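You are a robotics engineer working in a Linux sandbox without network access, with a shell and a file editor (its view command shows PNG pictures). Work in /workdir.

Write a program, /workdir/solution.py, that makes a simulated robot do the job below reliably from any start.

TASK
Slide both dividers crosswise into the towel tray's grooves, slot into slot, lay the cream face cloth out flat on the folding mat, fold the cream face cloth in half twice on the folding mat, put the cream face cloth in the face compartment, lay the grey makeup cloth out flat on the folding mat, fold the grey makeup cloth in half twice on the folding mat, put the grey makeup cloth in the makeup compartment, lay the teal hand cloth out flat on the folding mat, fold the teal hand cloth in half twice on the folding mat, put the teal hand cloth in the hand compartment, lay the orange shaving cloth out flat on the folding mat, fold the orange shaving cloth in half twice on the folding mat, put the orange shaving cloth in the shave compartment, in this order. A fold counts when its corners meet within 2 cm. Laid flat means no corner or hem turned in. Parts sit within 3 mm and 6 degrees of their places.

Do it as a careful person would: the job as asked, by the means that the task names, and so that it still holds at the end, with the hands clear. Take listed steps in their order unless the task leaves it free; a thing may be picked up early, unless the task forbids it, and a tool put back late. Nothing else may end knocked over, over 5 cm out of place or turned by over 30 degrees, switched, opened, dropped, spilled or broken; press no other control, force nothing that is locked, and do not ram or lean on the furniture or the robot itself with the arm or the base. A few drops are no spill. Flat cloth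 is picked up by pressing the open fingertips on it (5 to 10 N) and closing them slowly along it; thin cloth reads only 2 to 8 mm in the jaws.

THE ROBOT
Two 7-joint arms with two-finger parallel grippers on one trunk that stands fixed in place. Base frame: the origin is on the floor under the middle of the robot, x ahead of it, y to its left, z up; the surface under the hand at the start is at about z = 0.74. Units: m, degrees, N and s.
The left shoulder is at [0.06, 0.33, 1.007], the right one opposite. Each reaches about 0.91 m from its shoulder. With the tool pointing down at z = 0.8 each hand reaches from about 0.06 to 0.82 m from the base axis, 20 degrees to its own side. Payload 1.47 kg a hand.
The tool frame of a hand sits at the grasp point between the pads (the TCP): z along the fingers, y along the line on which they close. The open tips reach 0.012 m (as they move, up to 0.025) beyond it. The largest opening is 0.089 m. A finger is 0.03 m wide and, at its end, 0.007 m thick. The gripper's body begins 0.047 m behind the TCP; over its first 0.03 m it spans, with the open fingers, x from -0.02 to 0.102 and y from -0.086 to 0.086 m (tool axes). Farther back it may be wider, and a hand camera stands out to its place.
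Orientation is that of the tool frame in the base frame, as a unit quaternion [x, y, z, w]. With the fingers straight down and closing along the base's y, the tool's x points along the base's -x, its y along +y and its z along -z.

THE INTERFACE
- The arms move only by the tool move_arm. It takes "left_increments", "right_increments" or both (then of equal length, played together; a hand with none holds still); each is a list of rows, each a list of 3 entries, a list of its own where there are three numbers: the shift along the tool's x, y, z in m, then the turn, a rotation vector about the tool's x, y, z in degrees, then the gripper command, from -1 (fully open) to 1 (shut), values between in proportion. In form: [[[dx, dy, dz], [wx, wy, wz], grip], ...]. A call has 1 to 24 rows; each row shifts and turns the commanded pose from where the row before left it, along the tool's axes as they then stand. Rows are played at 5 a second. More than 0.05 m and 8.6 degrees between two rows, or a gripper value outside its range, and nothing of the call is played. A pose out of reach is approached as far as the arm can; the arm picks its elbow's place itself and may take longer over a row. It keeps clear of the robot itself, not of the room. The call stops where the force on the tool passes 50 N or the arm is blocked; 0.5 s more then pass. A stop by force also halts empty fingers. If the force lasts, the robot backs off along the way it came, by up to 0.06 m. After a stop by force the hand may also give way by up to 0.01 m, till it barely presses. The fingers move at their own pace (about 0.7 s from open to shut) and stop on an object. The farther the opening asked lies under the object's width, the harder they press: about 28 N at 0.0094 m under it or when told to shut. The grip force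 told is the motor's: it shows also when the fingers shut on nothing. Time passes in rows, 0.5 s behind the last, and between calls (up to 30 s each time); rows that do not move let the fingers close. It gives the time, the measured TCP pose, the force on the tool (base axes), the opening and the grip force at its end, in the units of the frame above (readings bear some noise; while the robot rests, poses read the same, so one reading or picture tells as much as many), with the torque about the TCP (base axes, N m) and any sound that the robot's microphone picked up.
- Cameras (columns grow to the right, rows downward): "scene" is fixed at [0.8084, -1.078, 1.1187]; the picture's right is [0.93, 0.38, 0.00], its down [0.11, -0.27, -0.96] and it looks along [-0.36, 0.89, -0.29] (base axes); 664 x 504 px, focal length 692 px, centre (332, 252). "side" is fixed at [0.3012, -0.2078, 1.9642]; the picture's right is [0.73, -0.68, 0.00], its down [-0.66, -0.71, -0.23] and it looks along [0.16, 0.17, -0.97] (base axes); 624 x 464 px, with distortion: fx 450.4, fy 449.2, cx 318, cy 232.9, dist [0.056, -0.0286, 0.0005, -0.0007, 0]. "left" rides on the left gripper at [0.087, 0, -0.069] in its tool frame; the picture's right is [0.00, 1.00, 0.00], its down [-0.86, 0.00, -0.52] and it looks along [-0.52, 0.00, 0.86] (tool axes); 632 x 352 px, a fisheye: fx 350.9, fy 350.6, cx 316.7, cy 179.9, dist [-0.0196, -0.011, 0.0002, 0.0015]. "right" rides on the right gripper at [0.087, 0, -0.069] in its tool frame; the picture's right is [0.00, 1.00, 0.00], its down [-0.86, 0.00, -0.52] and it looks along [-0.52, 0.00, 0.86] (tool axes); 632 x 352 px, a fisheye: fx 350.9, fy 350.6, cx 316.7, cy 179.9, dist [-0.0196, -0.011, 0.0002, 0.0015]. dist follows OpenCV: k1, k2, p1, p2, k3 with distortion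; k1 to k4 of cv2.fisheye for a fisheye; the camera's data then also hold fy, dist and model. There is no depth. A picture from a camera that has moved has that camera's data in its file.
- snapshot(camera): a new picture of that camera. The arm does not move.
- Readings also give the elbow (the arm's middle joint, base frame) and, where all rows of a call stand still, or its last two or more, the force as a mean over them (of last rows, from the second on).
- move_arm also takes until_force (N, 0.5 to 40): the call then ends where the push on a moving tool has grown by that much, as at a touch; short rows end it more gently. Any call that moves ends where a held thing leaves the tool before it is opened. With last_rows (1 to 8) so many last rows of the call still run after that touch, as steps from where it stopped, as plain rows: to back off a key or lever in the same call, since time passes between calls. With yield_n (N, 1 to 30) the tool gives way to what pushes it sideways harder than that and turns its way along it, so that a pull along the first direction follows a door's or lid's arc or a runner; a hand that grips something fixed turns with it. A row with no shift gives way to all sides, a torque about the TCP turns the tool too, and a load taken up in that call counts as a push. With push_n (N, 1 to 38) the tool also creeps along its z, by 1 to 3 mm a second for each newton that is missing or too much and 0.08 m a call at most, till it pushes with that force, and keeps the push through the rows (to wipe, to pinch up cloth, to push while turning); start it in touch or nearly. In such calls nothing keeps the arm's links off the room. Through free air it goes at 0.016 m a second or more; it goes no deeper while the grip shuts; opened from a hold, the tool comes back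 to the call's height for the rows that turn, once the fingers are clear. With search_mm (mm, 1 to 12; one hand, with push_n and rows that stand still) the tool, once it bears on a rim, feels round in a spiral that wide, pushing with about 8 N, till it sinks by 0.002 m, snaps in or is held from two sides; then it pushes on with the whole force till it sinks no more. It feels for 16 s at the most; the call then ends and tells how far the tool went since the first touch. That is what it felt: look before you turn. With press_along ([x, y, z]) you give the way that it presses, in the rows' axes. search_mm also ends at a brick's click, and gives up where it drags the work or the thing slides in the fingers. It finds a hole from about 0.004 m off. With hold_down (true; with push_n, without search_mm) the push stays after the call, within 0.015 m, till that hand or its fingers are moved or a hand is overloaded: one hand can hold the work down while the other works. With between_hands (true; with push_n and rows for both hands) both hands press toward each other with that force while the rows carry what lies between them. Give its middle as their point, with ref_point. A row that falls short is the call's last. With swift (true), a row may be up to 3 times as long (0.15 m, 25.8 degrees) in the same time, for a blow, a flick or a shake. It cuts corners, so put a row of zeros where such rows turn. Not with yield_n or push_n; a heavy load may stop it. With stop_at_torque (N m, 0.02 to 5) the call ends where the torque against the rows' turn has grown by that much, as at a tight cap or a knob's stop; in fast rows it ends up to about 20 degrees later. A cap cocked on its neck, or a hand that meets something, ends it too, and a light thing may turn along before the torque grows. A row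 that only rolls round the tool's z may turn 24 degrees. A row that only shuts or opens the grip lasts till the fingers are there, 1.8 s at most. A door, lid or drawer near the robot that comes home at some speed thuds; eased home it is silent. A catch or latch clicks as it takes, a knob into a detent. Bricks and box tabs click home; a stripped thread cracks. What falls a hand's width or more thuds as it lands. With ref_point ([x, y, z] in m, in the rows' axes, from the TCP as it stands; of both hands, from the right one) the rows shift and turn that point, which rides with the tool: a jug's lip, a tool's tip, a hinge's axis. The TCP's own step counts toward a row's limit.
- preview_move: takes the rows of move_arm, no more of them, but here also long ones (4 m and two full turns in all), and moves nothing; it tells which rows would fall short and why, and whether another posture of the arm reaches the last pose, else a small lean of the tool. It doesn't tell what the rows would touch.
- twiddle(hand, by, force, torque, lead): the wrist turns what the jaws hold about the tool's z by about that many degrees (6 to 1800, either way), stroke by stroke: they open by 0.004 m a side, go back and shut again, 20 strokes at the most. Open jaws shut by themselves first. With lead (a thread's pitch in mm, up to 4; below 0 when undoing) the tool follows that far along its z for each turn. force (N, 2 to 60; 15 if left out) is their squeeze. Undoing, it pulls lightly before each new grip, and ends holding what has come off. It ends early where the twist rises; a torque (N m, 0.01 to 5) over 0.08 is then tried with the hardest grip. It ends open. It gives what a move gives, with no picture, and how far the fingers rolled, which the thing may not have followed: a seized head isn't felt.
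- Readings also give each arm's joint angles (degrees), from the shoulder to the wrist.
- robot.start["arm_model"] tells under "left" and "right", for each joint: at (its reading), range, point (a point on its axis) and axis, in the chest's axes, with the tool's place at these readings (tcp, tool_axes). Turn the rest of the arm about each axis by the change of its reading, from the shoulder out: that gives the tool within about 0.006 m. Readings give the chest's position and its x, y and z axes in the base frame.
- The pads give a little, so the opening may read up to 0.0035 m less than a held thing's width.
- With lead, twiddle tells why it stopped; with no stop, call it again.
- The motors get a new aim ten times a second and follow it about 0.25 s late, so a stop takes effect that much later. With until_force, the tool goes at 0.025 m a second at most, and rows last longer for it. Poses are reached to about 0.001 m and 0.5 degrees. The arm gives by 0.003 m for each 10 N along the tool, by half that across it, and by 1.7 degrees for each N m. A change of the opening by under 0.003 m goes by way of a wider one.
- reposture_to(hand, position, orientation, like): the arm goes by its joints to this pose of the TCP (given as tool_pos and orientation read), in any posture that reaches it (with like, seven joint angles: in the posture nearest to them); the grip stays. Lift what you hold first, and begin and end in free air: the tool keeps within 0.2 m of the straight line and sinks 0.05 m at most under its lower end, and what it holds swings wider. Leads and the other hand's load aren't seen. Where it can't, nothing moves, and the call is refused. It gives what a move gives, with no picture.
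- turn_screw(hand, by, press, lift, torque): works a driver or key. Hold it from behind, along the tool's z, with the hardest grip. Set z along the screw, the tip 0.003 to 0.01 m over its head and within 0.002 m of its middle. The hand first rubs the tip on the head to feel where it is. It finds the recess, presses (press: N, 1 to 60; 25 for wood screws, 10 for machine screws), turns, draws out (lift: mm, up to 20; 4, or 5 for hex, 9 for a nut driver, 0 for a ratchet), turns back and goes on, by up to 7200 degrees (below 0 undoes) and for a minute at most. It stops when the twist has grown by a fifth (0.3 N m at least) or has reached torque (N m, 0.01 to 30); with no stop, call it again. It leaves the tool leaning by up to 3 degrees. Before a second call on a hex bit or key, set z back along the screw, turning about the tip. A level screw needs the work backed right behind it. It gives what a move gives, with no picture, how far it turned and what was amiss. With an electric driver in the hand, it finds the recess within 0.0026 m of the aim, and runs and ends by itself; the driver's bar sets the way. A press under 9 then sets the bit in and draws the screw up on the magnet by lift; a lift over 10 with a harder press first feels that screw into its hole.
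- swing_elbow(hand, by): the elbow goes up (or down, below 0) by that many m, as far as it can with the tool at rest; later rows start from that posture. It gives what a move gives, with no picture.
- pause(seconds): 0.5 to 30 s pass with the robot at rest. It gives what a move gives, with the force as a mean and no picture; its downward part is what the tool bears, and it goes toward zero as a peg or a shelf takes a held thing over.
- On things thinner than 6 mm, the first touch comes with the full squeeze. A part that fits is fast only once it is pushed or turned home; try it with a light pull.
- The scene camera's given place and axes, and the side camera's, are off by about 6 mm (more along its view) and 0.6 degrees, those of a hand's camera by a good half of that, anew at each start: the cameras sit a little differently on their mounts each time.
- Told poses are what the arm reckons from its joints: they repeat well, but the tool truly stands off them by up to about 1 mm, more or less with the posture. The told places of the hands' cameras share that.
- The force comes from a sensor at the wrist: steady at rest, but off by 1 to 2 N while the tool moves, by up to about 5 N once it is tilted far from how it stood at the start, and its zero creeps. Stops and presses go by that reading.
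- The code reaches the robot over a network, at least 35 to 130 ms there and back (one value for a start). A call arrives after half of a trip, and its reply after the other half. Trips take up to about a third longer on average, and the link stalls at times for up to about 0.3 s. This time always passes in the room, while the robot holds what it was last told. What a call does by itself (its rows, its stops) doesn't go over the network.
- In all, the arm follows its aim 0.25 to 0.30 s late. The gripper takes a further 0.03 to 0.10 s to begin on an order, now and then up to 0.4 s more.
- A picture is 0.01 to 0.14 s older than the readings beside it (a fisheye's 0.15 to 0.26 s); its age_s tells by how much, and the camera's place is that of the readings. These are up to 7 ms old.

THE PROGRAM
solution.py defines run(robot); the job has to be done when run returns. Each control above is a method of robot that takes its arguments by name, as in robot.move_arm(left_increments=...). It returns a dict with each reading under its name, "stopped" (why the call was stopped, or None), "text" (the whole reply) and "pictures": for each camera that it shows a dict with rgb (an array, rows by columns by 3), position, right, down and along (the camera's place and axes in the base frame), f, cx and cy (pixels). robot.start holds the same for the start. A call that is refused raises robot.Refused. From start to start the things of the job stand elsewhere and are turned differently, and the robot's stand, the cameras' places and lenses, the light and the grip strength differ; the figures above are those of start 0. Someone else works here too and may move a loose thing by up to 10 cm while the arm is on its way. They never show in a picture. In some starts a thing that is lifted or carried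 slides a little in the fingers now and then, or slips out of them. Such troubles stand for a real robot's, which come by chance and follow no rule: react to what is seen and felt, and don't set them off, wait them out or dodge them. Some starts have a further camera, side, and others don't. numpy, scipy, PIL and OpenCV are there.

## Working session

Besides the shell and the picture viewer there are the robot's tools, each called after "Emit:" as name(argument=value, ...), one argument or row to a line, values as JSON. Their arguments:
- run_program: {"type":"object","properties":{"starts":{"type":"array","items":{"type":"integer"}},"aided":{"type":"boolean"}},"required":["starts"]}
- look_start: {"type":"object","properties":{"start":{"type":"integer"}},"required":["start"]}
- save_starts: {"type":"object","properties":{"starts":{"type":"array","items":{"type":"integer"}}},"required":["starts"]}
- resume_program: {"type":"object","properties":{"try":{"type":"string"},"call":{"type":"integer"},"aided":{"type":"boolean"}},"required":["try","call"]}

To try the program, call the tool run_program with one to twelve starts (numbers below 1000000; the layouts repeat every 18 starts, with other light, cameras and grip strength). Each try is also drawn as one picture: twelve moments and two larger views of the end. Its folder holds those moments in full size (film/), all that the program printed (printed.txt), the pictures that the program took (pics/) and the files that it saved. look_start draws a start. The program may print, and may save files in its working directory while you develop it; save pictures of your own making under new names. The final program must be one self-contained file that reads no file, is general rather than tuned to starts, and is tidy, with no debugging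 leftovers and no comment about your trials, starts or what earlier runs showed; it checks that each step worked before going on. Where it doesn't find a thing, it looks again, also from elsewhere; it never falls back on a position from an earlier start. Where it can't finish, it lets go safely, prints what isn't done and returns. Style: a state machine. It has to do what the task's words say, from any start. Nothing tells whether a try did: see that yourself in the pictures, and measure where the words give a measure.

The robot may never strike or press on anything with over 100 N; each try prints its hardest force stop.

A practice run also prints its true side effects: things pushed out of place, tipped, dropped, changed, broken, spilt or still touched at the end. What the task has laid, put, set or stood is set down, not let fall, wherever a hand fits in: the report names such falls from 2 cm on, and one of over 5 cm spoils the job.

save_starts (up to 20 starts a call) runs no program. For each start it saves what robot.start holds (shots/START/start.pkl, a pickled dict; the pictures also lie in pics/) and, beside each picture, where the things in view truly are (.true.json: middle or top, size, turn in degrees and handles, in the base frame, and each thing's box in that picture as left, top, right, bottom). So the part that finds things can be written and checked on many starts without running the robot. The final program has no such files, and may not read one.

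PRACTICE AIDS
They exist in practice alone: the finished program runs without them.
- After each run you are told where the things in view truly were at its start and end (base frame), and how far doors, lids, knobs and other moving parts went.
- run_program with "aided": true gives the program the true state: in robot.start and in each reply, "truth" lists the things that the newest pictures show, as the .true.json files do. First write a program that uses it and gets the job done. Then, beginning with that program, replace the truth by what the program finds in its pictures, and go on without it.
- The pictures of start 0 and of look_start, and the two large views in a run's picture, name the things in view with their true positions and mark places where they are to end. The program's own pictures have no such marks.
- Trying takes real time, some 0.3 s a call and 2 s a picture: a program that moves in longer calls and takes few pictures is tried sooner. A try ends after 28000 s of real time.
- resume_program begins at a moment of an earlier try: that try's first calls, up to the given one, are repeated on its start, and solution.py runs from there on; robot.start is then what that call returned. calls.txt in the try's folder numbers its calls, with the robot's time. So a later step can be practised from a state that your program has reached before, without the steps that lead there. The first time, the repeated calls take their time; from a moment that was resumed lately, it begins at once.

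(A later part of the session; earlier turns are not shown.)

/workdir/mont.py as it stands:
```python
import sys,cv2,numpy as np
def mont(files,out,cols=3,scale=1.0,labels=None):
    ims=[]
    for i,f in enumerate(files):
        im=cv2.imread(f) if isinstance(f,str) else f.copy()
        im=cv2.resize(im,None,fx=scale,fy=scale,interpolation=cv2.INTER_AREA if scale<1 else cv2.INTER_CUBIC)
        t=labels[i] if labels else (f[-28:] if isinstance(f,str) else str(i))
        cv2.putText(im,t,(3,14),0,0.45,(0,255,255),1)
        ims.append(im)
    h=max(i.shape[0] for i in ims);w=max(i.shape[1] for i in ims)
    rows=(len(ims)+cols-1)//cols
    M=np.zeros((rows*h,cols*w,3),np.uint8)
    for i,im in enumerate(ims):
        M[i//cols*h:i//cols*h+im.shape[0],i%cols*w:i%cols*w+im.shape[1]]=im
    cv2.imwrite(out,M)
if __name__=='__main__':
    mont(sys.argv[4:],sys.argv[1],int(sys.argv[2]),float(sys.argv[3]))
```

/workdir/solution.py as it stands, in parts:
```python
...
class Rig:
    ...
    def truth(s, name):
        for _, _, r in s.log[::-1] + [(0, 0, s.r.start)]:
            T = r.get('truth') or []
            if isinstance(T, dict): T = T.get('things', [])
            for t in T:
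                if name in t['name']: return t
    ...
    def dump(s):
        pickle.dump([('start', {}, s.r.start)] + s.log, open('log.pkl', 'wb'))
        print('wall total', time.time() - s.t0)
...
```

```bash
cd /workdir; head -20 load.txt | tr '\n' ' '; echo; grep -v snap runs/004_start0/trace.txt | cut -c1-230; for s in 5 2 11; do echo == $s; grep -E "TRUTH|stopped|flip|reach" runs/004_start$s/trace.txt | cut -c1-270; done
```

```text
14:32:27 0.00 0.00 0.00 4/127 1151 14:32:57 0.08 0.02 0.01 2/125 1160 14:33:27 0.13 0.03 0.01 2/142 1196 14:33:57 0.08 0.03 0.01 1/142 1199 14:34:27 0.04 0.02 0.00 2/142 1202 14:34:57 0.03 0.02 0.00 2/142 1205 14:35:27 0.01 0.02 0.00 2/142 1208 14:35:57 0.01 0.02 0.00 2/142 1211 14:36:28 0.00 0.01 0.00 1/142 1214 14:36:58 0.00 0.01 0.00 2/142 1217 
#1 repo t=3.9 w=4 hand=left L[0.4201,0.33,1.0] F[0.2,-0.1,-0.3] w0.0887 g0.1  
#2 repo t=9.1 w=5 hand=right R[0.4148,-0.2502,0.9999] F[-0.3,0.1,0.3] w0.0887 g0.1  
   TRUTH  [[0.293, 0.293, 0.743], [0.389, 0.271, 0.744], [0.455, 0.288, 0.743], [0.33, 0.472, 0.748]] 0.4 0.794
#3 move t=10.9 w=3 l=6 swift=True L[0.3375,0.4436,0.7742] F[0.3,0.3,0.0] w0.0351 g0.0  
#4 move t=14.0 w=10 l=12 push_n=7 L[0.3394,0.4435,0.7683] F[-0.3,0.1,6.9] w0.0081 g3.8  
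flip False
#6 move t=17.5 w=12 l=11 swift=True L[0.4149,-0.0701,1.1179] F[0.2,0.2,-0.3] w0.0049 g26.9  
   TRUTH hang [[0.326, -0.007, 0.909], [0.443, -0.043, 0.772], [0.443, -0.12, 0.892], [0.415, -0.061, 1.08]] 0.15 1.105
#8 move t=20.6 w=11 l=12 L[0.4145,0.2204,0.7767] F[-0.1,-0.1,0.7] w0.0049 g26.8  
   TRUTH kite [[0.358, 0.083, 0.746], [0.442, -0.055, 0.752], [0.527, 0.02, 0.747], [0.418, 0.227, 0.745]] 0.54 0.795
#10 move t=22.8 w=7 r=7 swift=True R[0.4013,0.0053,0.7755] F[-1.1,-1.2,4.7] w0.0357 g0.6  
#11 move t=25.8 w=15 r=12 push_n=7 R[0.3987,0.0066,0.7755] F[-4.4,-1.1,7.1] w0.0075 g6.6  
#13 move t=29.1 w=13 l=9 r=9 L[0.2443,0.1758,0.9912] F[0.4,-0.9,-0.2] w0.0049 g25.9 R[0.2449,-0.0752,0.9925] F[-0.3,0.9,-0.2] w0.0067 g4.9  
   TRUTH hang2 [[0.233, -0.002, 0.882], [0.243, -0.137, 0.895], [0.291, 0.074, 0.78], [0.246, 0.185, 0.955]] 0.24 0.986
#15 move t=32.9 w=16 l=11 r=11 L[0.5143,0.1757,0.7766] F[-0.4,-1.0,0.5] w0.0049 g26.9 R[0.5157,-0.0753,0.7778] F[-0.7,0.7,0.3] w0.0067 g5.2  
#16 move t=35.5 w=9 l=6 r=6 L[0.5145,0.1755,0.8365] F[0.3,0.3,-0.3] w0.04 g0.0 R[0.5149,-0.0757,0.8375] F[0.0,-0.1,-0.1] w0.04 g0.0  
#17 move t=37.3 w=3 l=5 r=5 swift=True L[0.4149,0.2905,0.9981] F[0.3,0.4,-0.2] w0.0887 g0.1 R[0.4145,-0.1899,0.9997] F[-0.1,-0.2,-0.1] w0.0887 g0.1  
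   TRUTH chord [[0.422, -0.015, 0.76], [0.442, -0.138, 0.745], [0.346, 0.098, 0.746], [0.517, 0.199, 0.748]] 0.61 0.768
#20 move t=39.3 w=3 l=6 r=6 swift=True L[0.372,0.0873,0.7726] F[-0.7,1.3,-0.1] w0.0351 g0.0 R[0.453,-0.1117,0.7742] F[0.6,-0.7,0.8] w0.0348 g0.0  
#21 move t=42.4 w=11 l=12 r=12 push_n=7 L[0.3742,0.0871,0.7715] F[0.9,2.3,6.2] w0.0075 g4.8 R[0.456,-0.1113,0.7722] F[1.3,-1.0,6.8] w0.0081 g3.5  
#23 move t=44.8 w=11 l=8 r=8 L[0.225,0.1577,1.0114] F[0.4,0.6,0.1] w0.0041 g28.3 R[0.2251,-0.0577,1.0105] F[0.1,-0.6,-0.7] w0.0041 g24.6  
   TRUTH hang3 [[0.213, -0.07, 0.763], [0.216, -0.079, 0.973], [0.224, 0.177, 0.985], [0.236, 0.179, 0.768]] 0.09 0.996
#25 move t=48.0 w=13 l=12 r=12 L[0.5102,0.1578,0.7771] F[-0.5,0.3,2.7] w0.0041 g28.3 R[0.5095,-0.0569,0.7757] F[-2.1,-0.4,0.9] w0.0041 g24.4  
#27 move t=50.7 w=8 l=7 r=7 L[0.5298,0.1581,0.8372] F[-0.2,0.8,0.1] w0.04 g0.0 R[0.5302,-0.0572,0.8358] F[-0.1,-0.9,-0.5] w0.04 g0.1  
#28 move t=52.9 w=3 l=4 r=4 swift=True L[0.4145,0.29,0.9984] F[0.2,0.0,0.1] w0.0887 g0.1 R[0.4157,-0.1903,0.9979] F[-0.3,-0.3,0.6] w0.0887 g0.0  
   TRUTH flat [[0.291, -0.076, 0.754], [0.548, -0.076, 0.746], [0.547, 0.176, 0.751], [0.295, 0.178, 0.754]] 1.0 0.754
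#31 move t=55.0 w=4 l=6 r=6 swift=True L[0.3143,0.158,0.7724] F[-0.8,2.7,3.7] w0.0351 g0.1 R[0.3118,-0.0571,0.7717] F[0.8,-2.1,-0.6] w0.0351 g0.1  
#32 move t=58.0 w=13 l=12 r=12 push_n=7 L[0.3162,0.1577,0.7718] F[0.0,1.4,5.8] w0.0064 g2.6 R[0.3143,-0.0568,0.7711] F[1.6,-4.0,7.8] w0.0081 g3.8  
#33 move t=61.2 w=17 l=12 r=12 L[0.5198,0.1576,0.7837] F[1.4,0.5,3.2] w0.0041 g28.3 R[0.5185,-0.0573,0.7827] F[0.9,-0.4,4.8] w0.0043 g26.7  
   TRUTH held [[0.507, -0.078, 0.754], [0.536, -0.08, 0.746], [0.535, 0.177, 0.75], [0.507, 0.177, 0.757]] 0.44 0.769
#35 move t=65.2 w=15 l=7 r=7 L[0.5392,0.1576,0.8421] F[-0.2,0.9,0.5] w0.04 g0.1 R[0.5366,-0.0575,0.8402] F[0.1,-1.2,-0.2] w0.0403 g0.2  
#36 move t=66.9 w=3 l=4 r=4 swift=True L[0.4145,0.2898,1.0004] F[0.2,0.1,-0.1] w0.0887 g0.0 R[0.4148,-0.1897,0.9995] F[-0.3,-0.2,0.5] w0.0887 g0.1  
   TRUTH fold1 [[0.502, -0.076, 0.774], [0.536, -0.08, 0.747], [0.536, 0.178, 0.75], [0.494, 0.175, 0.767]] 0.45 0.774
#39 move t=69.1 w=4 l=7 swift=True L[0.4554,0.1534,0.7773] F[0.2,0.0,0.5] w0.0397 g0.1  
#40 move t=72.1 w=15 l=12 push_n=7 L[0.4563,0.1531,0.7744] F[0.2,0.0,7.2] w0.0084 g2.9  
#41 move t=75.2 w=15 l=12 L[0.4586,-0.0463,0.79] F[-0.3,-0.3,1.4] w0.0043 g22.3  
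   TRUTH held [[0.561, -0.071, 0.746], [0.534, -0.08, 0.747], [0.454, 0.051, 0.778], [0.525, 0.015, 0.793]] 0.26 0.793
#43 move t=77.9 w=10 l=7 L[0.4585,-0.0663,0.8496] F[0.3,0.5,-0.2] w0.04 g0.1  
#44 move t=80.1 w=3 l=6 r=6 swift=True L[0.4144,0.2903,0.9992] F[0.5,0.1,-0.1] w0.0887 g0.1 R[0.415,-0.1898,0.9995] F[-0.2,0.1,0.7] w0.0887 g0.1  
   TRUTH fold2 [[0.561, -0.071, 0.746], [0.534, -0.08, 0.747], [0.459, 0.062, 0.773], [0.531, 0.021, 0.786]] 0.27 0.787
== 5
   TRUTH  [[0.304, 0.298, 0.748], [0.405, 0.318, 0.743], [0.485, 0.331, 0.745], [0.327, 0.467, 0.749]] 0.35 0.806
flip False
   TRUTH hang [[0.333, -0.044, 0.895], [0.45, -0.079, 0.77], [0.44, -0.128, 0.895], [0.419, -0.059, 1.078]] 0.17 1.103
   TRUTH kite [[0.366, 0.09, 0.747], [0.428, -0.04, 0.771], [0.489, 0.029, 0.768], [0.419, 0.222, 0.745]] 0.51 0.784
   TRUTH hang2 [[0.218, -0.03, 0.915], [0.263, -0.146, 0.876], [0.274, 0.044, 0.813], [0.249, 0.175, 0.951]] 0.29 0.977
   TRUTH chord [[0.453, -0.045, 0.752], [0.438, -0.155, 0.743], [0.372, 0.055, 0.746], [0.531, 0.167, 0.747]] 0.5 0.781
   TRUTH hang3 [[0.234, 0.068, 0.856], [0.117, 0.1, 0.833], [0.22, 0.152, 0.98], [0.205, 0.188, 0.767]] 0.15 1.003
   TRUTH flat [[0.368, 0.033, 0.75], [0.334, 0.206, 0.751], [0.547, 0.158, 0.759], [0.309, 0.237, 0.753]] 0.48 0.788
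#31 move t=58.5 w=3 l=9 r=9 swift=True L[0.318,0.2398,0.8432] F[1.1,3.3,-2.4] w0.0348 g0.1 R[0.323,0.1308,0.8409] F[-1.5,-2.8,1.7] w0.0352 g0.1 stopped in row 8 (left hand): the force on the tool passed its limit at 60 N (the readings {'left hand out of reach, approache
   TRUTH held [[0.368, 0.033, 0.75], [0.334, 0.206, 0.751], [0.547, 0.158, 0.759], [0.309, 0.237, 0.753]] 0.48 0.788
   TRUTH fold1 [[0.368, 0.033, 0.75], [0.334, 0.206, 0.751], [0.547, 0.158, 0.759], [0.309, 0.237, 0.753]] 0.48 0.788
   TRUTH held [[0.367, 0.033, 0.75], [0.331, 0.208, 0.751], [0.545, 0.161, 0.757], [0.304, 0.243, 0.75]] 0.49 0.788
   TRUTH fold2 [[0.367, 0.033, 0.75], [0.331, 0.208, 0.751], [0.545, 0.161, 0.757], [0.304, 0.243, 0.75]] 0.49 0.788
== 2
   TRUTH  [[0.319, 0.306, 0.743], [0.413, 0.287, 0.744], [0.477, 0.304, 0.743], [0.361, 0.485, 0.749]] 0.37 0.797
flip False
   TRUTH hang [[0.351, -0.068, 0.887], [0.433, -0.13, 0.777], [0.451, -0.169, 0.906], [0.418, -0.056, 1.08]] 0.16 1.102
   TRUTH kite [[0.356, 0.055, 0.746], [0.428, -0.051, 0.763], [0.503, 0.064, 0.747], [0.418, 0.232, 0.746]] 0.46 0.788
   TRUTH hang2 [[0.226, 0.184, 0.759], [0.369, 0.047, 0.754], [0.349, 0.165, 0.766], [0.248, 0.189, 0.955]] 0.29 0.974
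   TRUTH chord [[0.304, 0.191, 0.757], [0.369, 0.047, 0.751], [0.354, 0.176, 0.746], [0.541, 0.191, 0.781]] 0.34 0.787
   TRUTH hang3 [[0.224, 0.13, 0.98], [0.209, 0.097, 0.874], [0.199, 0.181, 0.934], [0.241, 0.126, 0.796]] 0.14 1.003
#28 move t=52.3 w=2 l=4 r=4 swift=True L[0.4949,0.1233,0.8859] F[-0.1,-0.5,-0.7] w0.0768 g0.1 R[0.4888,-0.0197,0.8864] F[-0.3,0.5,-0.3] w0.064 g0.1 stopped in row 3 (right hand): the force on the tool passed its limit at 59 N (the reading {'stops so far': '1, the hardes
   TRUTH flat [[0.502, 0.139, 0.763], [0.403, 0.127, 0.752], [0.463, 0.194, 0.746], [0.416, 0.101, 0.745]] 0.32 0.803
#31 move t=54.0 w=2 l=5 r=5 swift=True L[0.4655,0.1431,0.8525] F[-12.8,41.0,10.4] w0.0495 g0.0 R[0.4753,0.0207,0.8479] F[12.6,-40.6,-10.3] w0.0491 g0.1  {'left hand out of reach, approached as far as the arm can': 'row 2 (row 2: the arm would meet the other arm; short b
#33 move t=58.5 w=2 l=12 r=12 L[0.464,0.1438,0.8405] F[-8.2,42.9,-0.8] w0.0 g18.6 R[0.4771,0.0254,0.8325] F[9.1,-42.6,0.9] w0.0 g19.6  {'left hand out of reach, approached as far as the arm can': 'row 1 (row 1: the arm would meet the other arm; short by 0.013 m and 0.0 
   TRUTH held [[0.502, 0.139, 0.763], [0.403, 0.127, 0.752], [0.463, 0.194, 0.746], [0.416, 0.101, 0.745]] 0.32 0.803
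#35 move t=60.9 w=4 l=7 r=7 L[0.4643,0.143,0.8416] F[-1.1,0.2,1.0] w0.0402 g0.1 R[0.4758,0.0261,0.8334] F[-0.5,0.0,-0.5] w0.0402 g0.1 stopped in row 4 (left hand): the arm was blocked (hand on the other arm); the commanded p {'stops so far': '2, the hardest at 59 N', 's
   TRUTH fold1 [[0.502, 0.139, 0.763], [0.403, 0.127, 0.752], [0.463, 0.194, 0.746], [0.416, 0.101, 0.745]] 0.32 0.803
   TRUTH held [[0.488, 0.138, 0.757], [0.374, 0.115, 0.776], [0.383, 0.115, 0.745], [0.416, 0.101, 0.745]] 0.26 0.797
   TRUTH fold2 [[0.489, 0.137, 0.758], [0.358, 0.105, 0.783], [0.384, 0.116, 0.746], [0.416, 0.101, 0.745]] 0.26 0.799
== 11
   TRUTH  [[0.27, 0.365, 0.743], [0.356, 0.397, 0.742], [0.433, 0.41, 0.745], [0.274, 0.548, 0.75]] 0.36 0.792
flip False
   TRUTH hang [[0.316, 0.111, 0.91], [0.393, 0.09, 0.781], [0.405, 0.008, 0.892], [0.364, 0.04, 1.083]] 0.14 1.108
   TRUTH kite [[0.311, 0.183, 0.746], [0.379, 0.071, 0.783], [0.455, 0.137, 0.786], [0.366, 0.329, 0.746]] 0.49 0.791
#13 move t=24.7 w=9 l=9 r=9 L[0.3488,0.2745,0.9034] F[1.3,0.1,1.5] w0.0049 g27.8 R[0.3453,0.0274,0.9026] F[-2.0,2.7,1.1] w0.0 g22.3 stopped in row 6 (right hand): the held thing left the tool; the commanded pose is now the {'stopped in row 6 (right hand)': 'the held thi
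   TRUTH hang2 [[0.326, 0.198, 0.746], [0.384, 0.078, 0.748], [0.438, 0.181, 0.746], [0.35, 0.283, 0.867]] 0.4 0.892
   TRUTH chord [[0.326, 0.199, 0.746], [0.383, 0.078, 0.748], [0.438, 0.181, 0.746], [0.463, 0.302, 0.758]] 0.42 0.786
#20 move t=38.2 w=2 l=6 r=6 swift=True L[0.3563,0.2128,0.834] F[-0.8,2.4,0.9] w0.04 g0.1 R[0.393,0.0793,0.8303] F[0.5,-1.7,-1.4] w0.0405 g0.1 stopped in row 6 (right hand): the force on the tool passed its limit at 50 N (the reading {'stops so far': '1, the hardest at 5
#23 move t=42.7 w=2 l=7 r=7 L[0.3225,0.2138,0.9] F[0.9,-1.0,-0.8] w0.0 g22.9 R[0.3252,0.0825,0.8977] F[-0.7,1.4,0.2] w0.0 g0.1 stopped in row 4 (right hand): the force on the tool passed its limit at 60 N (the reading {'stops so far': '2, the hardest at 60 N', 'stopped 
   TRUTH hang3 [[0.326, 0.199, 0.746], [0.383, 0.078, 0.748], [0.438, 0.181, 0.746], [0.463, 0.302, 0.758]] 0.42 0.786
#28 move t=48.7 w=1 l=4 r=4 swift=True L[0.4555,0.2084,0.8922] F[1.5,-0.1,0.3] w0.0608 g0.1 R[0.4401,0.072,0.8906] F[1.6,1.6,1.6] w0.0764 g0.0 stopped in row 3 (left hand): the force on the tool passed its limit at 83 N (the readings {'stops so far': '3, the hardest at 
   TRUTH flat [[0.326, 0.199, 0.746], [0.382, 0.076, 0.748], [0.45, 0.179, 0.746], [0.463, 0.302, 0.758]] 0.44 0.785
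#31 move t=50.6 w=5 l=4 r=4 swift=True L[0.3513,0.2037,0.7752] F[0.7,-0.7,2.7] w0.04 g0.4 R[0.3941,0.0865,0.7699] F[0.3,0.4,0.9] w0.0421 g0.1 stopped in row 4 (right hand): the force on the tool passed its limit at 50 N (the reading {'stops so far': '4, the hardest at 8
   TRUTH held [[0.408, 0.272, 0.756], [0.462, 0.152, 0.754], [0.438, 0.179, 0.745], [0.491, 0.295, 0.775]] 0.21 0.785
   TRUTH fold1 [[0.397, 0.267, 0.765], [0.444, 0.145, 0.747], [0.437, 0.179, 0.746], [0.505, 0.284, 0.776]] 0.25 0.802
   TRUTH held [[0.393, 0.183, 0.748], [0.434, 0.102, 0.745], [0.438, 0.131, 0.746], [0.493, 0.26, 0.774]] 0.26 0.799
   TRUTH fold2 [[0.393, 0.185, 0.747], [0.437, 0.098, 0.745], [0.438, 0.131, 0.746], [0.493, 0.261, 0.774]] 0.28 0.798
```

```bash
cd /workdir; cat > pics.py <<'E'
import sys,pickle,cv2
from mont import mont
# pics.py run cols scale [indices]
L=pickle.load(open(f'runs/{sys.argv[1]}/log.pkl','rb'))
sel=set()
for a in sys.argv[4:]:
    if '-' in a: x,y=a.split('-'); sel|=set(range(int(x),int(y)+1))
    else: sel.add(int(a))
ims=[];lab=[]
for i,(n,kw,r) in enumerate(L):
    if n=='snapshot' and (not sel or i in sel):
        for c,p in r['pictures'].items(): ims.append(p['rgb'][:352,:632,::-1]);lab.append(f'{i} {c}')
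mont(ims,'v/a.png',int(sys.argv[2]),float(sys.argv[3]),lab)
E
python3 pics.py 004_start0 4 0.7
```

```text
(no output)
```

View /workdir/v/a.png

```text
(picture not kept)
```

```bash
cd /workdir
python3 - <<'E'
s=open('src/b_motion.py').read()
s=s.replace('"""A hand\'s state: place, azimuth','"""A hand\'s state: fingertip place, azimuth')
s=s.replace('''def grip_command''','''def tcp_of(p):
    return p[:3] - rotation_of(p).apply([0, 0, TIP])


def grip_command''')
s=s.replace("error = np.r_[p[:3] - tcp,","error = np.r_[tcp_of(p) - tcp,")
s=s.replace('return np.array(self.reading[hand + "_tool_pos"])','return self.reading[hand + "_tool_pos"] + self.rotation(hand).apply([0, 0, TIP])')
s=s.replace("position=goal[:3].tolist()","position=tcp_of(goal).tolist()")
s=s.replace("apply(b[:3] - a[:3])","apply(tcp_of(b) - tcp_of(a))")
s=s.replace("(0.07, 20.0) if options.get(\"swift\") else (0.048, 8.2)","(0.07, 20.0) if options.get(\"swift\") else (0.046, 8.2)")
open('src/b_motion.py','w').write(s)
s=open('src/a_head.py').read()
s=s.replace("FULL_OPEN = 0.089\n","FULL_OPEN = 0.089\nTIP = 0.025  # the shut fingertips reach this far beyond the TCP\n")
open('src/a_head.py','w').write(s)
E
cat > src/p4.py <<'E'
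def run(robot):
    S = Spy(robot)
    try: main(S)
    finally: S.dump()
ZM=0.743
def main(S):
    V=int(open('/workdir/counter').read()); open('/workdir/counter','w').write(str(V+1))
    H=Hands(S)
    W,INS,LEAN=[(0.025,0.010,30),(0.025,0.010,0),(0.03,0.004,30),(0.035,0.018,30)][V]
    print(V,W,INS,LEAN)
    def corners(tag=''):
        t=S.truth('cream'); print('   TRUTH',tag,t['own_corners'],t['lies_open'],t['top_z'],H.width('left'),H.width('right')); return np.array(t['own_corners'])[:,:2], np.array(t['centre'][:2])
    def pinch(G,w=W,z=ZM):
        P={h:pose(xy,z+0.06,az,w) for h,(xy,az) in G.items()}
        H.move(P,dict({h:changed(p,z=z+0.008) for h,p in P.items()},step=0.025),swift=True)
        P={h:H.at[h] for h in G}
        H.move(dict(P,rows=3),dict({h:changed(p,az=p[3]+1.5,width=0) for h,p in P.items()},rows=5),dict({h:changed(p,width=0) for h,p in P.items()},rows=3),push_n=7)
    mat=np.array([0.415,0.05])
    def look(tag):
        H.move(dict(left=pose(mat+[0,0.125],ZM+0.325,90,0.089,(0,8)),right=pose(mat+[0,-0.125],ZM+0.325,-90,0.089,(0,-8))),swift=True)
        S.snapshot(camera='left');S.snapshot(camera='right'); return corners(tag)
    H.move(dict(left=changed(H.at['left'],az=90),right=changed(H.at['right'],az=-90)),swift=True)
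    c,m=look('flat')
    def fold(G,u,T,zend,z=ZM,w=W):
        pinch(G,w,z); corners('pinched'); P={h:H.at[h] for h in G}
        hh=T/2*0.85
        H.move(*[dict({h:changed(p,xy=p[:2]+u*T*a,z=p[2]+b,lean=-u*LEAN*a) for h,p in P.items()},step=0.025) for a,b in [(0.4,hh),(0.6,hh),(1,zend)]])
        S.snapshot(camera='left'); corners('held'); P={h:H.at[h] for h in G}
        H.move(dict({h:changed(p,width=0.02,z=p[2]+0.004) for h,p in P.items()},rows=2),dict({h:changed(p,xy=p[:2]+0.035*u,z=p[2]+0.008,width=0.02) for h,p in P.items()},step=0.01),dict({h:changed(p,xy=p[:2]+0.04*u,z=p[2]+0.06,width=0.02) for h,p in P.items()},step=0.03))
    o=np.argsort(-c[:,0]); a,b=c[o[0]],c[o[1]]
    if a[1]<b[1]: a,b=b,a
    e=unit(a-b); v=c[o[2:]].mean(0)-c[o[:2]].mean(0); u=unit(v)
    fold({'left':(a-0.025*e+INS*u,heading(e)),'right':(b+0.025*e+INS*u,heading(-e))},u,np.linalg.norm(v)-2*INS-W/2,0.008)
    c,m=look('fold1')
    o=np.argsort(c[:,1]); a=c[o[:2]].mean(0); b=c[o[2:]].mean(0); u2=unit(b-a); xy=a-u*0.055+u2*(INS+0.003)
    H.move(dict(right=changed(H.at['right'],xy=mat+[0,-0.35])),swift=True)
    fold({'left':(xy,H.arms['left'].azimuth(xy,heading(u2)+90,180))},u2,distance(a,b)-2*INS-0.006-W/2,0.014,z=ZM+0.003,w=W+0.005)
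    c,m=look('fold2')
E
echo 0 > counter; cat src/a_head.py src/b_motion.py src/dev.py src/p4.py > solution.py
```

```text
(no output)
```

Emit:
resume_program(
  try="004_start0",
  call=28,
  aided=true,
)

```text
start 0: the program ran to its end; ended at 89 s after 21 calls; force stops 0; side effects: none; picture: runs/005_start0/film.png
truly, at the start (base frame, m): short tray divider middle [0.695, -0.37, 0.766], turned -90.0 degrees; long tray divider middle [0.735, -0.37, 0.766], turned -90.0 degrees; cream face cloth middle [0.365, 0.347, 0.758], its own corners [[0.293, 0.293, 0.743], [0.389, 0.271, 0.744], [0.455, 0.288, 0.743], [0.33, 0.472, 0.748]], 40% lying open; folding mat top [0.415, 0.05, 0.743], turned -90.0 degrees; face compartment top [0.389, -0.255, 0.745], turned -90.0 degrees; grey makeup cloth middle [0.69, 0.414, 0.76], its own corners [[0.758, 0.331, 0.743], [0.731, 0.436, 0.743], [0.71, 0.511, 0.746], [0.582, 0.347, 0.749]], 35% lying open; makeup compartment top [0.389, -0.426, 0.745], turned -90.0 degrees; teal hand cloth middle [0.663, 0.178, 0.758], its own corners [[0.659, 0.261, 0.747], [0.713, 0.177, 0.743], [0.532, 0.115, 0.747], [0.755, 0.107, 0.745]], 39% lying open; hand compartment top [0.57, -0.255, 0.745], turned -90.0 degrees; orange shaving cloth middle [0.646, -0.061, 0.759], its own corners [[0.585, 0.019, 0.743], [0.601, -0.076, 0.743], [0.6, -0.151, 0.745], [0.772, -0.018, 0.749]], 39% lying open; shave compartment top [0.57, -0.426, 0.745], turned -90.0 degrees; bamboo towel tray middle [0.48, -0.34, 0.76], turned -90.0 degrees
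truly, at the end (base frame, m): short tray divider middle [0.695, -0.37, 0.766], turned -90.0 degrees; long tray divider middle [0.735, -0.37, 0.766], turned -90.0 degrees; cream face cloth middle [0.36, 0.1, 0.755], its own corners [[0.265, 0.05, 0.746], [0.32, 0.179, 0.764], [0.316, 0.176, 0.753], [0.303, 0.177, 0.754]], 35% lying open; folding mat top [0.415, 0.05, 0.743], turned -90.0 degrees; face compartment top [0.389, -0.255, 0.745], turned -90.0 degrees; grey makeup cloth middle [0.69, 0.414, 0.76], its own corners [[0.758, 0.331, 0.743], [0.731, 0.436, 0.743], [0.71, 0.511, 0.746], [0.582, 0.347, 0.749]], 35% lying open; makeup compartment top [0.389, -0.426, 0.745], turned -90.0 degrees; teal hand cloth middle [0.663, 0.178, 0.758], its own corners [[0.659, 0.261, 0.747], [0.713, 0.177, 0.743], [0.532, 0.115, 0.748], [0.755, 0.107, 0.745]], 39% lying open; hand compartment top [0.57, -0.255, 0.745], turned -90.0 degrees; orange shaving cloth middle [0.646, -0.061, 0.759], its own corners [[0.585, 0.019, 0.743], [0.601, -0.076, 0.743], [0.6, -0.151, 0.745], [0.772, -0.018, 0.749]], 39% lying open; shave compartment top [0.57, -0.426, 0.745], turned -90.0 degrees; bamboo towel tray middle [0.48, -0.34, 0.76], turned -90.0 degrees
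0 0.025 0.01 30
   TRUTH flat [[0.291, -0.076, 0.754], [0.548, -0.076, 0.746], [0.547, 0.176, 0.751], [0.295, 0.178, 0.754]] 1.0 0.754 0.0887 0.0887
   TRUTH pinched [[0.299, -0.076, 0.753], [0.545, -0.072, 0.745], [0.54, 0.175, 0.744], [0.303, 0.177, 0.754]] 0.97 0.758 0.0064 0.0072
   TRUTH held [[0.298, -0.076, 0.754], [0.361, -0.069, 0.784], [0.359, 0.177, 0.792], [0.303, 0.177, 0.754]] 0.54 0.802 0.0055 0.0029
   TRUTH fold1 [[0.298, -0.076, 0.753], [0.313, -0.071, 0.759], [0.319, 0.182, 0.756], [0.303, 0.177, 0.754]] 0.55 0.76 0.0887 0.0884
   TRUTH pinched [[0.298, -0.076, 0.753], [0.317, -0.077, 0.755], [0.316, 0.175, 0.756], [0.303, 0.177, 0.754]] 0.53 0.761 0.0081 0.0884
   TRUTH held [[0.265, 0.05, 0.746], [0.325, 0.139, 0.774], [0.316, 0.176, 0.754], [0.303, 0.177, 0.754]] 0.35 0.779 0.0041 0.0884
   TRUTH fold2 [[0.265, 0.05, 0.746], [0.32, 0.179, 0.764], [0.316, 0.176, 0.753], [0.303, 0.177, 0.754]] 0.35 0.782 0.0887 0.0884
wall 73 began 15:07:19
```

Emit:
resume_program(
  try="004_start0",
  call=28,
  aided=true,
)

```text
start 0: the program ran to its end; ended at 86 s after 21 calls; force stops 0; side effects: none; picture: runs/006_start0/film.png
truly, at the start (base frame, m): short tray divider middle [0.695, -0.37, 0.766], turned -90.0 degrees; long tray divider middle [0.735, -0.37, 0.766], turned -90.0 degrees; cream face cloth middle [0.365, 0.347, 0.758], its own corners [[0.293, 0.293, 0.743], [0.389, 0.271, 0.744], [0.455, 0.288, 0.743], [0.33, 0.472, 0.748]], 40% lying open; folding mat top [0.415, 0.05, 0.743], turned -90.0 degrees; face compartment top [0.389, -0.255, 0.745], turned -90.0 degrees; grey makeup cloth middle [0.69, 0.414, 0.76], its own corners [[0.758, 0.331, 0.743], [0.731, 0.436, 0.743], [0.71, 0.511, 0.746],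 [0.582, 0.347, 0.749]], 35% lying open; makeup compartment top [0.389, -0.426, 0.745], turned -90.0 degrees; teal hand cloth middle [0.663, 0.178, 0.758], its own corners [[0.659, 0.261, 0.747], [0.713, 0.177, 0.743], [0.532, 0.115, 0.747], [0.755, 0.107, 0.745]], 39% lying open; hand compartment top [0.57, -0.255, 0.745], turned -90.0 degrees; orange shaving cloth middle [0.646, -0.061, 0.759], its own corners [[0.585, 0.019, 0.743], [0.601, -0.076, 0.743], [0.6, -0.151, 0.745], [0.772, -0.018, 0.749]], 39% lying open; shave compartment top [0.57, -0.426, 0.745], turned -90.0 degrees; bamboo towel tray middle [0.48, -0.34, 0.76], turned -90.0 degrees
truly, at the end (base frame, m): short tray divider middle [0.695, -0.37, 0.766], turned -90.0 degrees; long tray divider middle [0.735, -0.37, 0.766], turned -90.0 degrees; cream face cloth middle [0.349, 0.112, 0.757], its own corners [[0.263, 0.064, 0.745], [0.306, 0.207, 0.746], [0.289, 0.168, 0.752], [0.301, 0.178, 0.749]], 32% lying open; folding mat top [0.415, 0.05, 0.743], turned -90.0 degrees; face compartment top [0.389, -0.255, 0.745], turned -90.0 degrees; grey makeup cloth middle [0.69, 0.414, 0.76], its own corners [[0.758, 0.331, 0.743], [0.731, 0.436, 0.743], [0.71, 0.511, 0.746], [0.582, 0.347, 0.749]], 35% lying open; makeup compartment top [0.389, -0.426, 0.745], turned -90.0 degrees; teal hand cloth middle [0.663, 0.178, 0.758], its own corners [[0.659, 0.261, 0.747], [0.713, 0.177, 0.743], [0.533, 0.115, 0.748], [0.755, 0.107, 0.745]], 39% lying open; hand compartment top [0.57, -0.255, 0.745], turned -90.0 degrees; orange shaving cloth middle [0.646, -0.061, 0.759], its own corners [[0.585, 0.019, 0.743], [0.601, -0.076, 0.743], [0.6, -0.151, 0.745], [0.772, -0.018, 0.749]], 39% lying open; shave compartment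 top [0.57, -0.426, 0.745], turned -90.0 degrees; bamboo towel tray middle [0.48, -0.34, 0.76], turned -90.0 degrees
1 0.025 0.01 0
   TRUTH flat [[0.291, -0.076, 0.754], [0.548, -0.076, 0.746], [0.547, 0.176, 0.751], [0.295, 0.178, 0.754]] 1.0 0.754 0.0887 0.0887
   TRUTH pinched [[0.299, -0.076, 0.753], [0.545, -0.072, 0.745], [0.54, 0.175, 0.744], [0.303, 0.177, 0.754]] 0.97 0.758 0.0064 0.0067
   TRUTH held [[0.298, -0.077, 0.747], [0.326, -0.068, 0.752], [0.319, 0.176, 0.751], [0.302, 0.178, 0.751]] 0.5 0.764 0.0055 0.0032
   TRUTH fold1 [[0.298, -0.077, 0.749], [0.301, -0.074, 0.765], [0.29, 0.173, 0.759], [0.302, 0.178, 0.751]] 0.5 0.765 0.0887 0.0887
   TRUTH pinched [[0.298, -0.077, 0.749], [0.305, -0.082, 0.756], [0.29, 0.167, 0.758], [0.302, 0.177, 0.753]] 0.5 0.764 0.0043 0.0887
   TRUTH held [[0.264, 0.031, 0.746], [0.305, 0.125, 0.773], [0.29, 0.168, 0.755], [0.302, 0.177, 0.753]] 0.33 0.778 0.0043 0.0887
   TRUTH fold2 [[0.263, 0.064, 0.745], [0.306, 0.207, 0.746], [0.289, 0.168, 0.752], [0.301, 0.178, 0.749]] 0.32 0.79 0.0887 0.0887
wall 80 began 15:08:58
```

Emit:
resume_program(
  try="004_start0",
  call=28,
  aided=true,
)

```text
start 0: the program ran to its end; ended at 88 s after 21 calls; force stops 0; side effects: none; picture: runs/007_start0/film.png
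truly, at the start (base frame, m): short tray divider middle [0.695, -0.37, 0.766], turned -90.0 degrees; long tray divider middle [0.735, -0.37, 0.766], turned -90.0 degrees; cream face cloth middle [0.365, 0.347, 0.758], its own corners [[0.293, 0.293, 0.743], [0.389, 0.271, 0.744], [0.455, 0.288, 0.743], [0.33, 0.472, 0.748]], 40% lying open; folding mat top [0.415, 0.05, 0.743], turned -90.0 degrees; face compartment top [0.389, -0.255, 0.745], turned -90.0 degrees; grey makeup cloth middle [0.69, 0.414, 0.76], its own corners [[0.758, 0.331, 0.743], [0.731, 0.436, 0.743], [0.71, 0.511, 0.746], [0.582, 0.347, 0.749]], 35% lying open; makeup compartment top [0.389, -0.426, 0.745], turned -90.0 degrees; teal hand cloth middle [0.663, 0.178, 0.758], its own corners [[0.659, 0.261, 0.747], [0.713, 0.177, 0.743], [0.532, 0.115, 0.747], [0.755, 0.107, 0.745]], 39% lying open; hand compartment top [0.57, -0.255, 0.745], turned -90.0 degrees; orange shaving cloth middle [0.646, -0.061, 0.759], its own corners [[0.585, 0.019, 0.743], [0.601, -0.076, 0.743], [0.6, -0.151, 0.745], [0.772, -0.018, 0.749]], 39% lying open; shave compartment top [0.57, -0.426, 0.745], turned -90.0 degrees; bamboo towel tray middle [0.48, -0.34, 0.76], turned -90.0 degrees
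truly, at the end (base frame, m): short tray divider middle [0.695, -0.37, 0.766], turned -90.0 degrees; long tray divider middle [0.735, -0.37, 0.766], turned -90.0 degrees; cream face cloth middle [0.361, 0.098, 0.754], its own corners [[0.257, 0.047, 0.744], [0.337, 0.179, 0.77], [0.328, 0.17, 0.752], [0.297, 0.178, 0.754]], 37% lying open; folding mat top [0.415, 0.05, 0.743], turned -90.0 degrees; face compartment top [0.389, -0.255, 0.745], turned -90.0 degrees; grey makeup cloth middle [0.69, 0.414, 0.76], its own corners [[0.758, 0.331, 0.743], [0.731, 0.436, 0.743], [0.71, 0.511, 0.746], [0.582, 0.347, 0.749]], 35% lying open; makeup compartment top [0.389, -0.426, 0.745], turned -90.0 degrees; teal hand cloth middle [0.662, 0.178, 0.758], its own corners [[0.659, 0.261, 0.747], [0.713, 0.177, 0.743], [0.531, 0.115, 0.747], [0.755, 0.107, 0.745]], 39% lying open; hand compartment top [0.57, -0.255, 0.745], turned -90.0 degrees; orange shaving cloth middle [0.646, -0.061, 0.759], its own corners [[0.585, 0.019, 0.743], [0.601, -0.076, 0.743], [0.6, -0.151, 0.745], [0.772, -0.018, 0.749]], 39% lying open; shave compartment top [0.57, -0.426, 0.745], turned -90.0 degrees; bamboo towel tray middle [0.48, -0.34, 0.76], turned -90.0 degrees
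2 0.03 0.004 30
   TRUTH flat [[0.291, -0.076, 0.754], [0.548, -0.076, 0.746], [0.547, 0.176, 0.751], [0.295, 0.178, 0.754]] 1.0 0.754 0.0887 0.0887
   TRUTH pinched [[0.292, -0.076, 0.753], [0.543, -0.073, 0.754], [0.547, 0.176, 0.746], [0.296, 0.177, 0.754]] 1.0 0.754 0.0075 0.002
   TRUTH held [[0.292, -0.076, 0.754], [0.34, -0.073, 0.786], [0.358, 0.171, 0.789], [0.296, 0.178, 0.754]] 0.57 0.803 0.0029 0.0017
   TRUTH fold1 [[0.292, -0.076, 0.753], [0.323, -0.075, 0.753], [0.334, 0.179, 0.752], [0.297, 0.178, 0.754]] 0.58 0.76 0.0887 0.0887
   TRUTH pinched [[0.292, -0.076, 0.754], [0.327, -0.069, 0.753], [0.329, 0.17, 0.753], [0.297, 0.178, 0.754]] 0.57 0.765 0.0099 0.0887
   TRUTH held [[0.257, 0.046, 0.745], [0.333, 0.155, 0.767], [0.328, 0.17, 0.752], [0.297, 0.178, 0.754]] 0.37 0.776 0.0099 0.0887
   TRUTH fold2 [[0.257, 0.047, 0.744], [0.337, 0.179, 0.77], [0.328, 0.17, 0.752], [0.297, 0.178, 0.754]] 0.37 0.778 0.0887 0.0887
wall 69 began 15:10:41
```

```bash
cd /workdir; python3 pics.py 006_start0 3 0.9; grep -v snap runs/005_start0/trace.txt | cut -c1-200 | sed -n 4,9p
```

```text
#6 move t=63.4 w=9 l=11 r=11 push_n=7 L[0.5367,0.1509,0.7716] F[-3.6,-0.2,7.1] w0.0064 g5.1 R[0.5373,-0.0505,0.7715] F[-2.2,-1.5,7.8] w0.0072 g5.4  
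#7 move t=66.9 w=11 l=13 r=13 L[0.3459,0.1525,0.8173] F[0.0,-1.2,-0.3] w0.0055 g3.5 R[0.3407,-0.0502,0.8077] F[-1.0,1.5,0.4] w0.0029 g27.6  {'left hand out of reach, approached as far as the arm can':
#9 move t=70.0 w=4 l=8 r=8 L[0.3074,0.1525,0.8769] F[-0.2,0.2,0.0] w0.02 g0.0 R[0.2993,-0.05,0.8683] F[-0.9,0.4,0.1] w0.0197 g0.0  
#10 move t=72.3 w=2 l=4 r=4 swift=True L[0.4149,0.1711,1.0923] F[0.4,0.2,0.3] w0.0887 g0.2 R[0.4133,-0.0721,1.0932] F[0.1,0.1,0.0] w0.0884 g0.1  
#13 move t=74.7 w=2 r=4 swift=True R[0.4136,-0.296,1.093] F[0.0,0.0,-0.3] w0.0884 g0.1  
#14 move t=77.1 w=2 l=9 swift=True L[0.3608,-0.0603,0.7785] F[0.1,0.0,0.2] w0.0296 g0.0  
```

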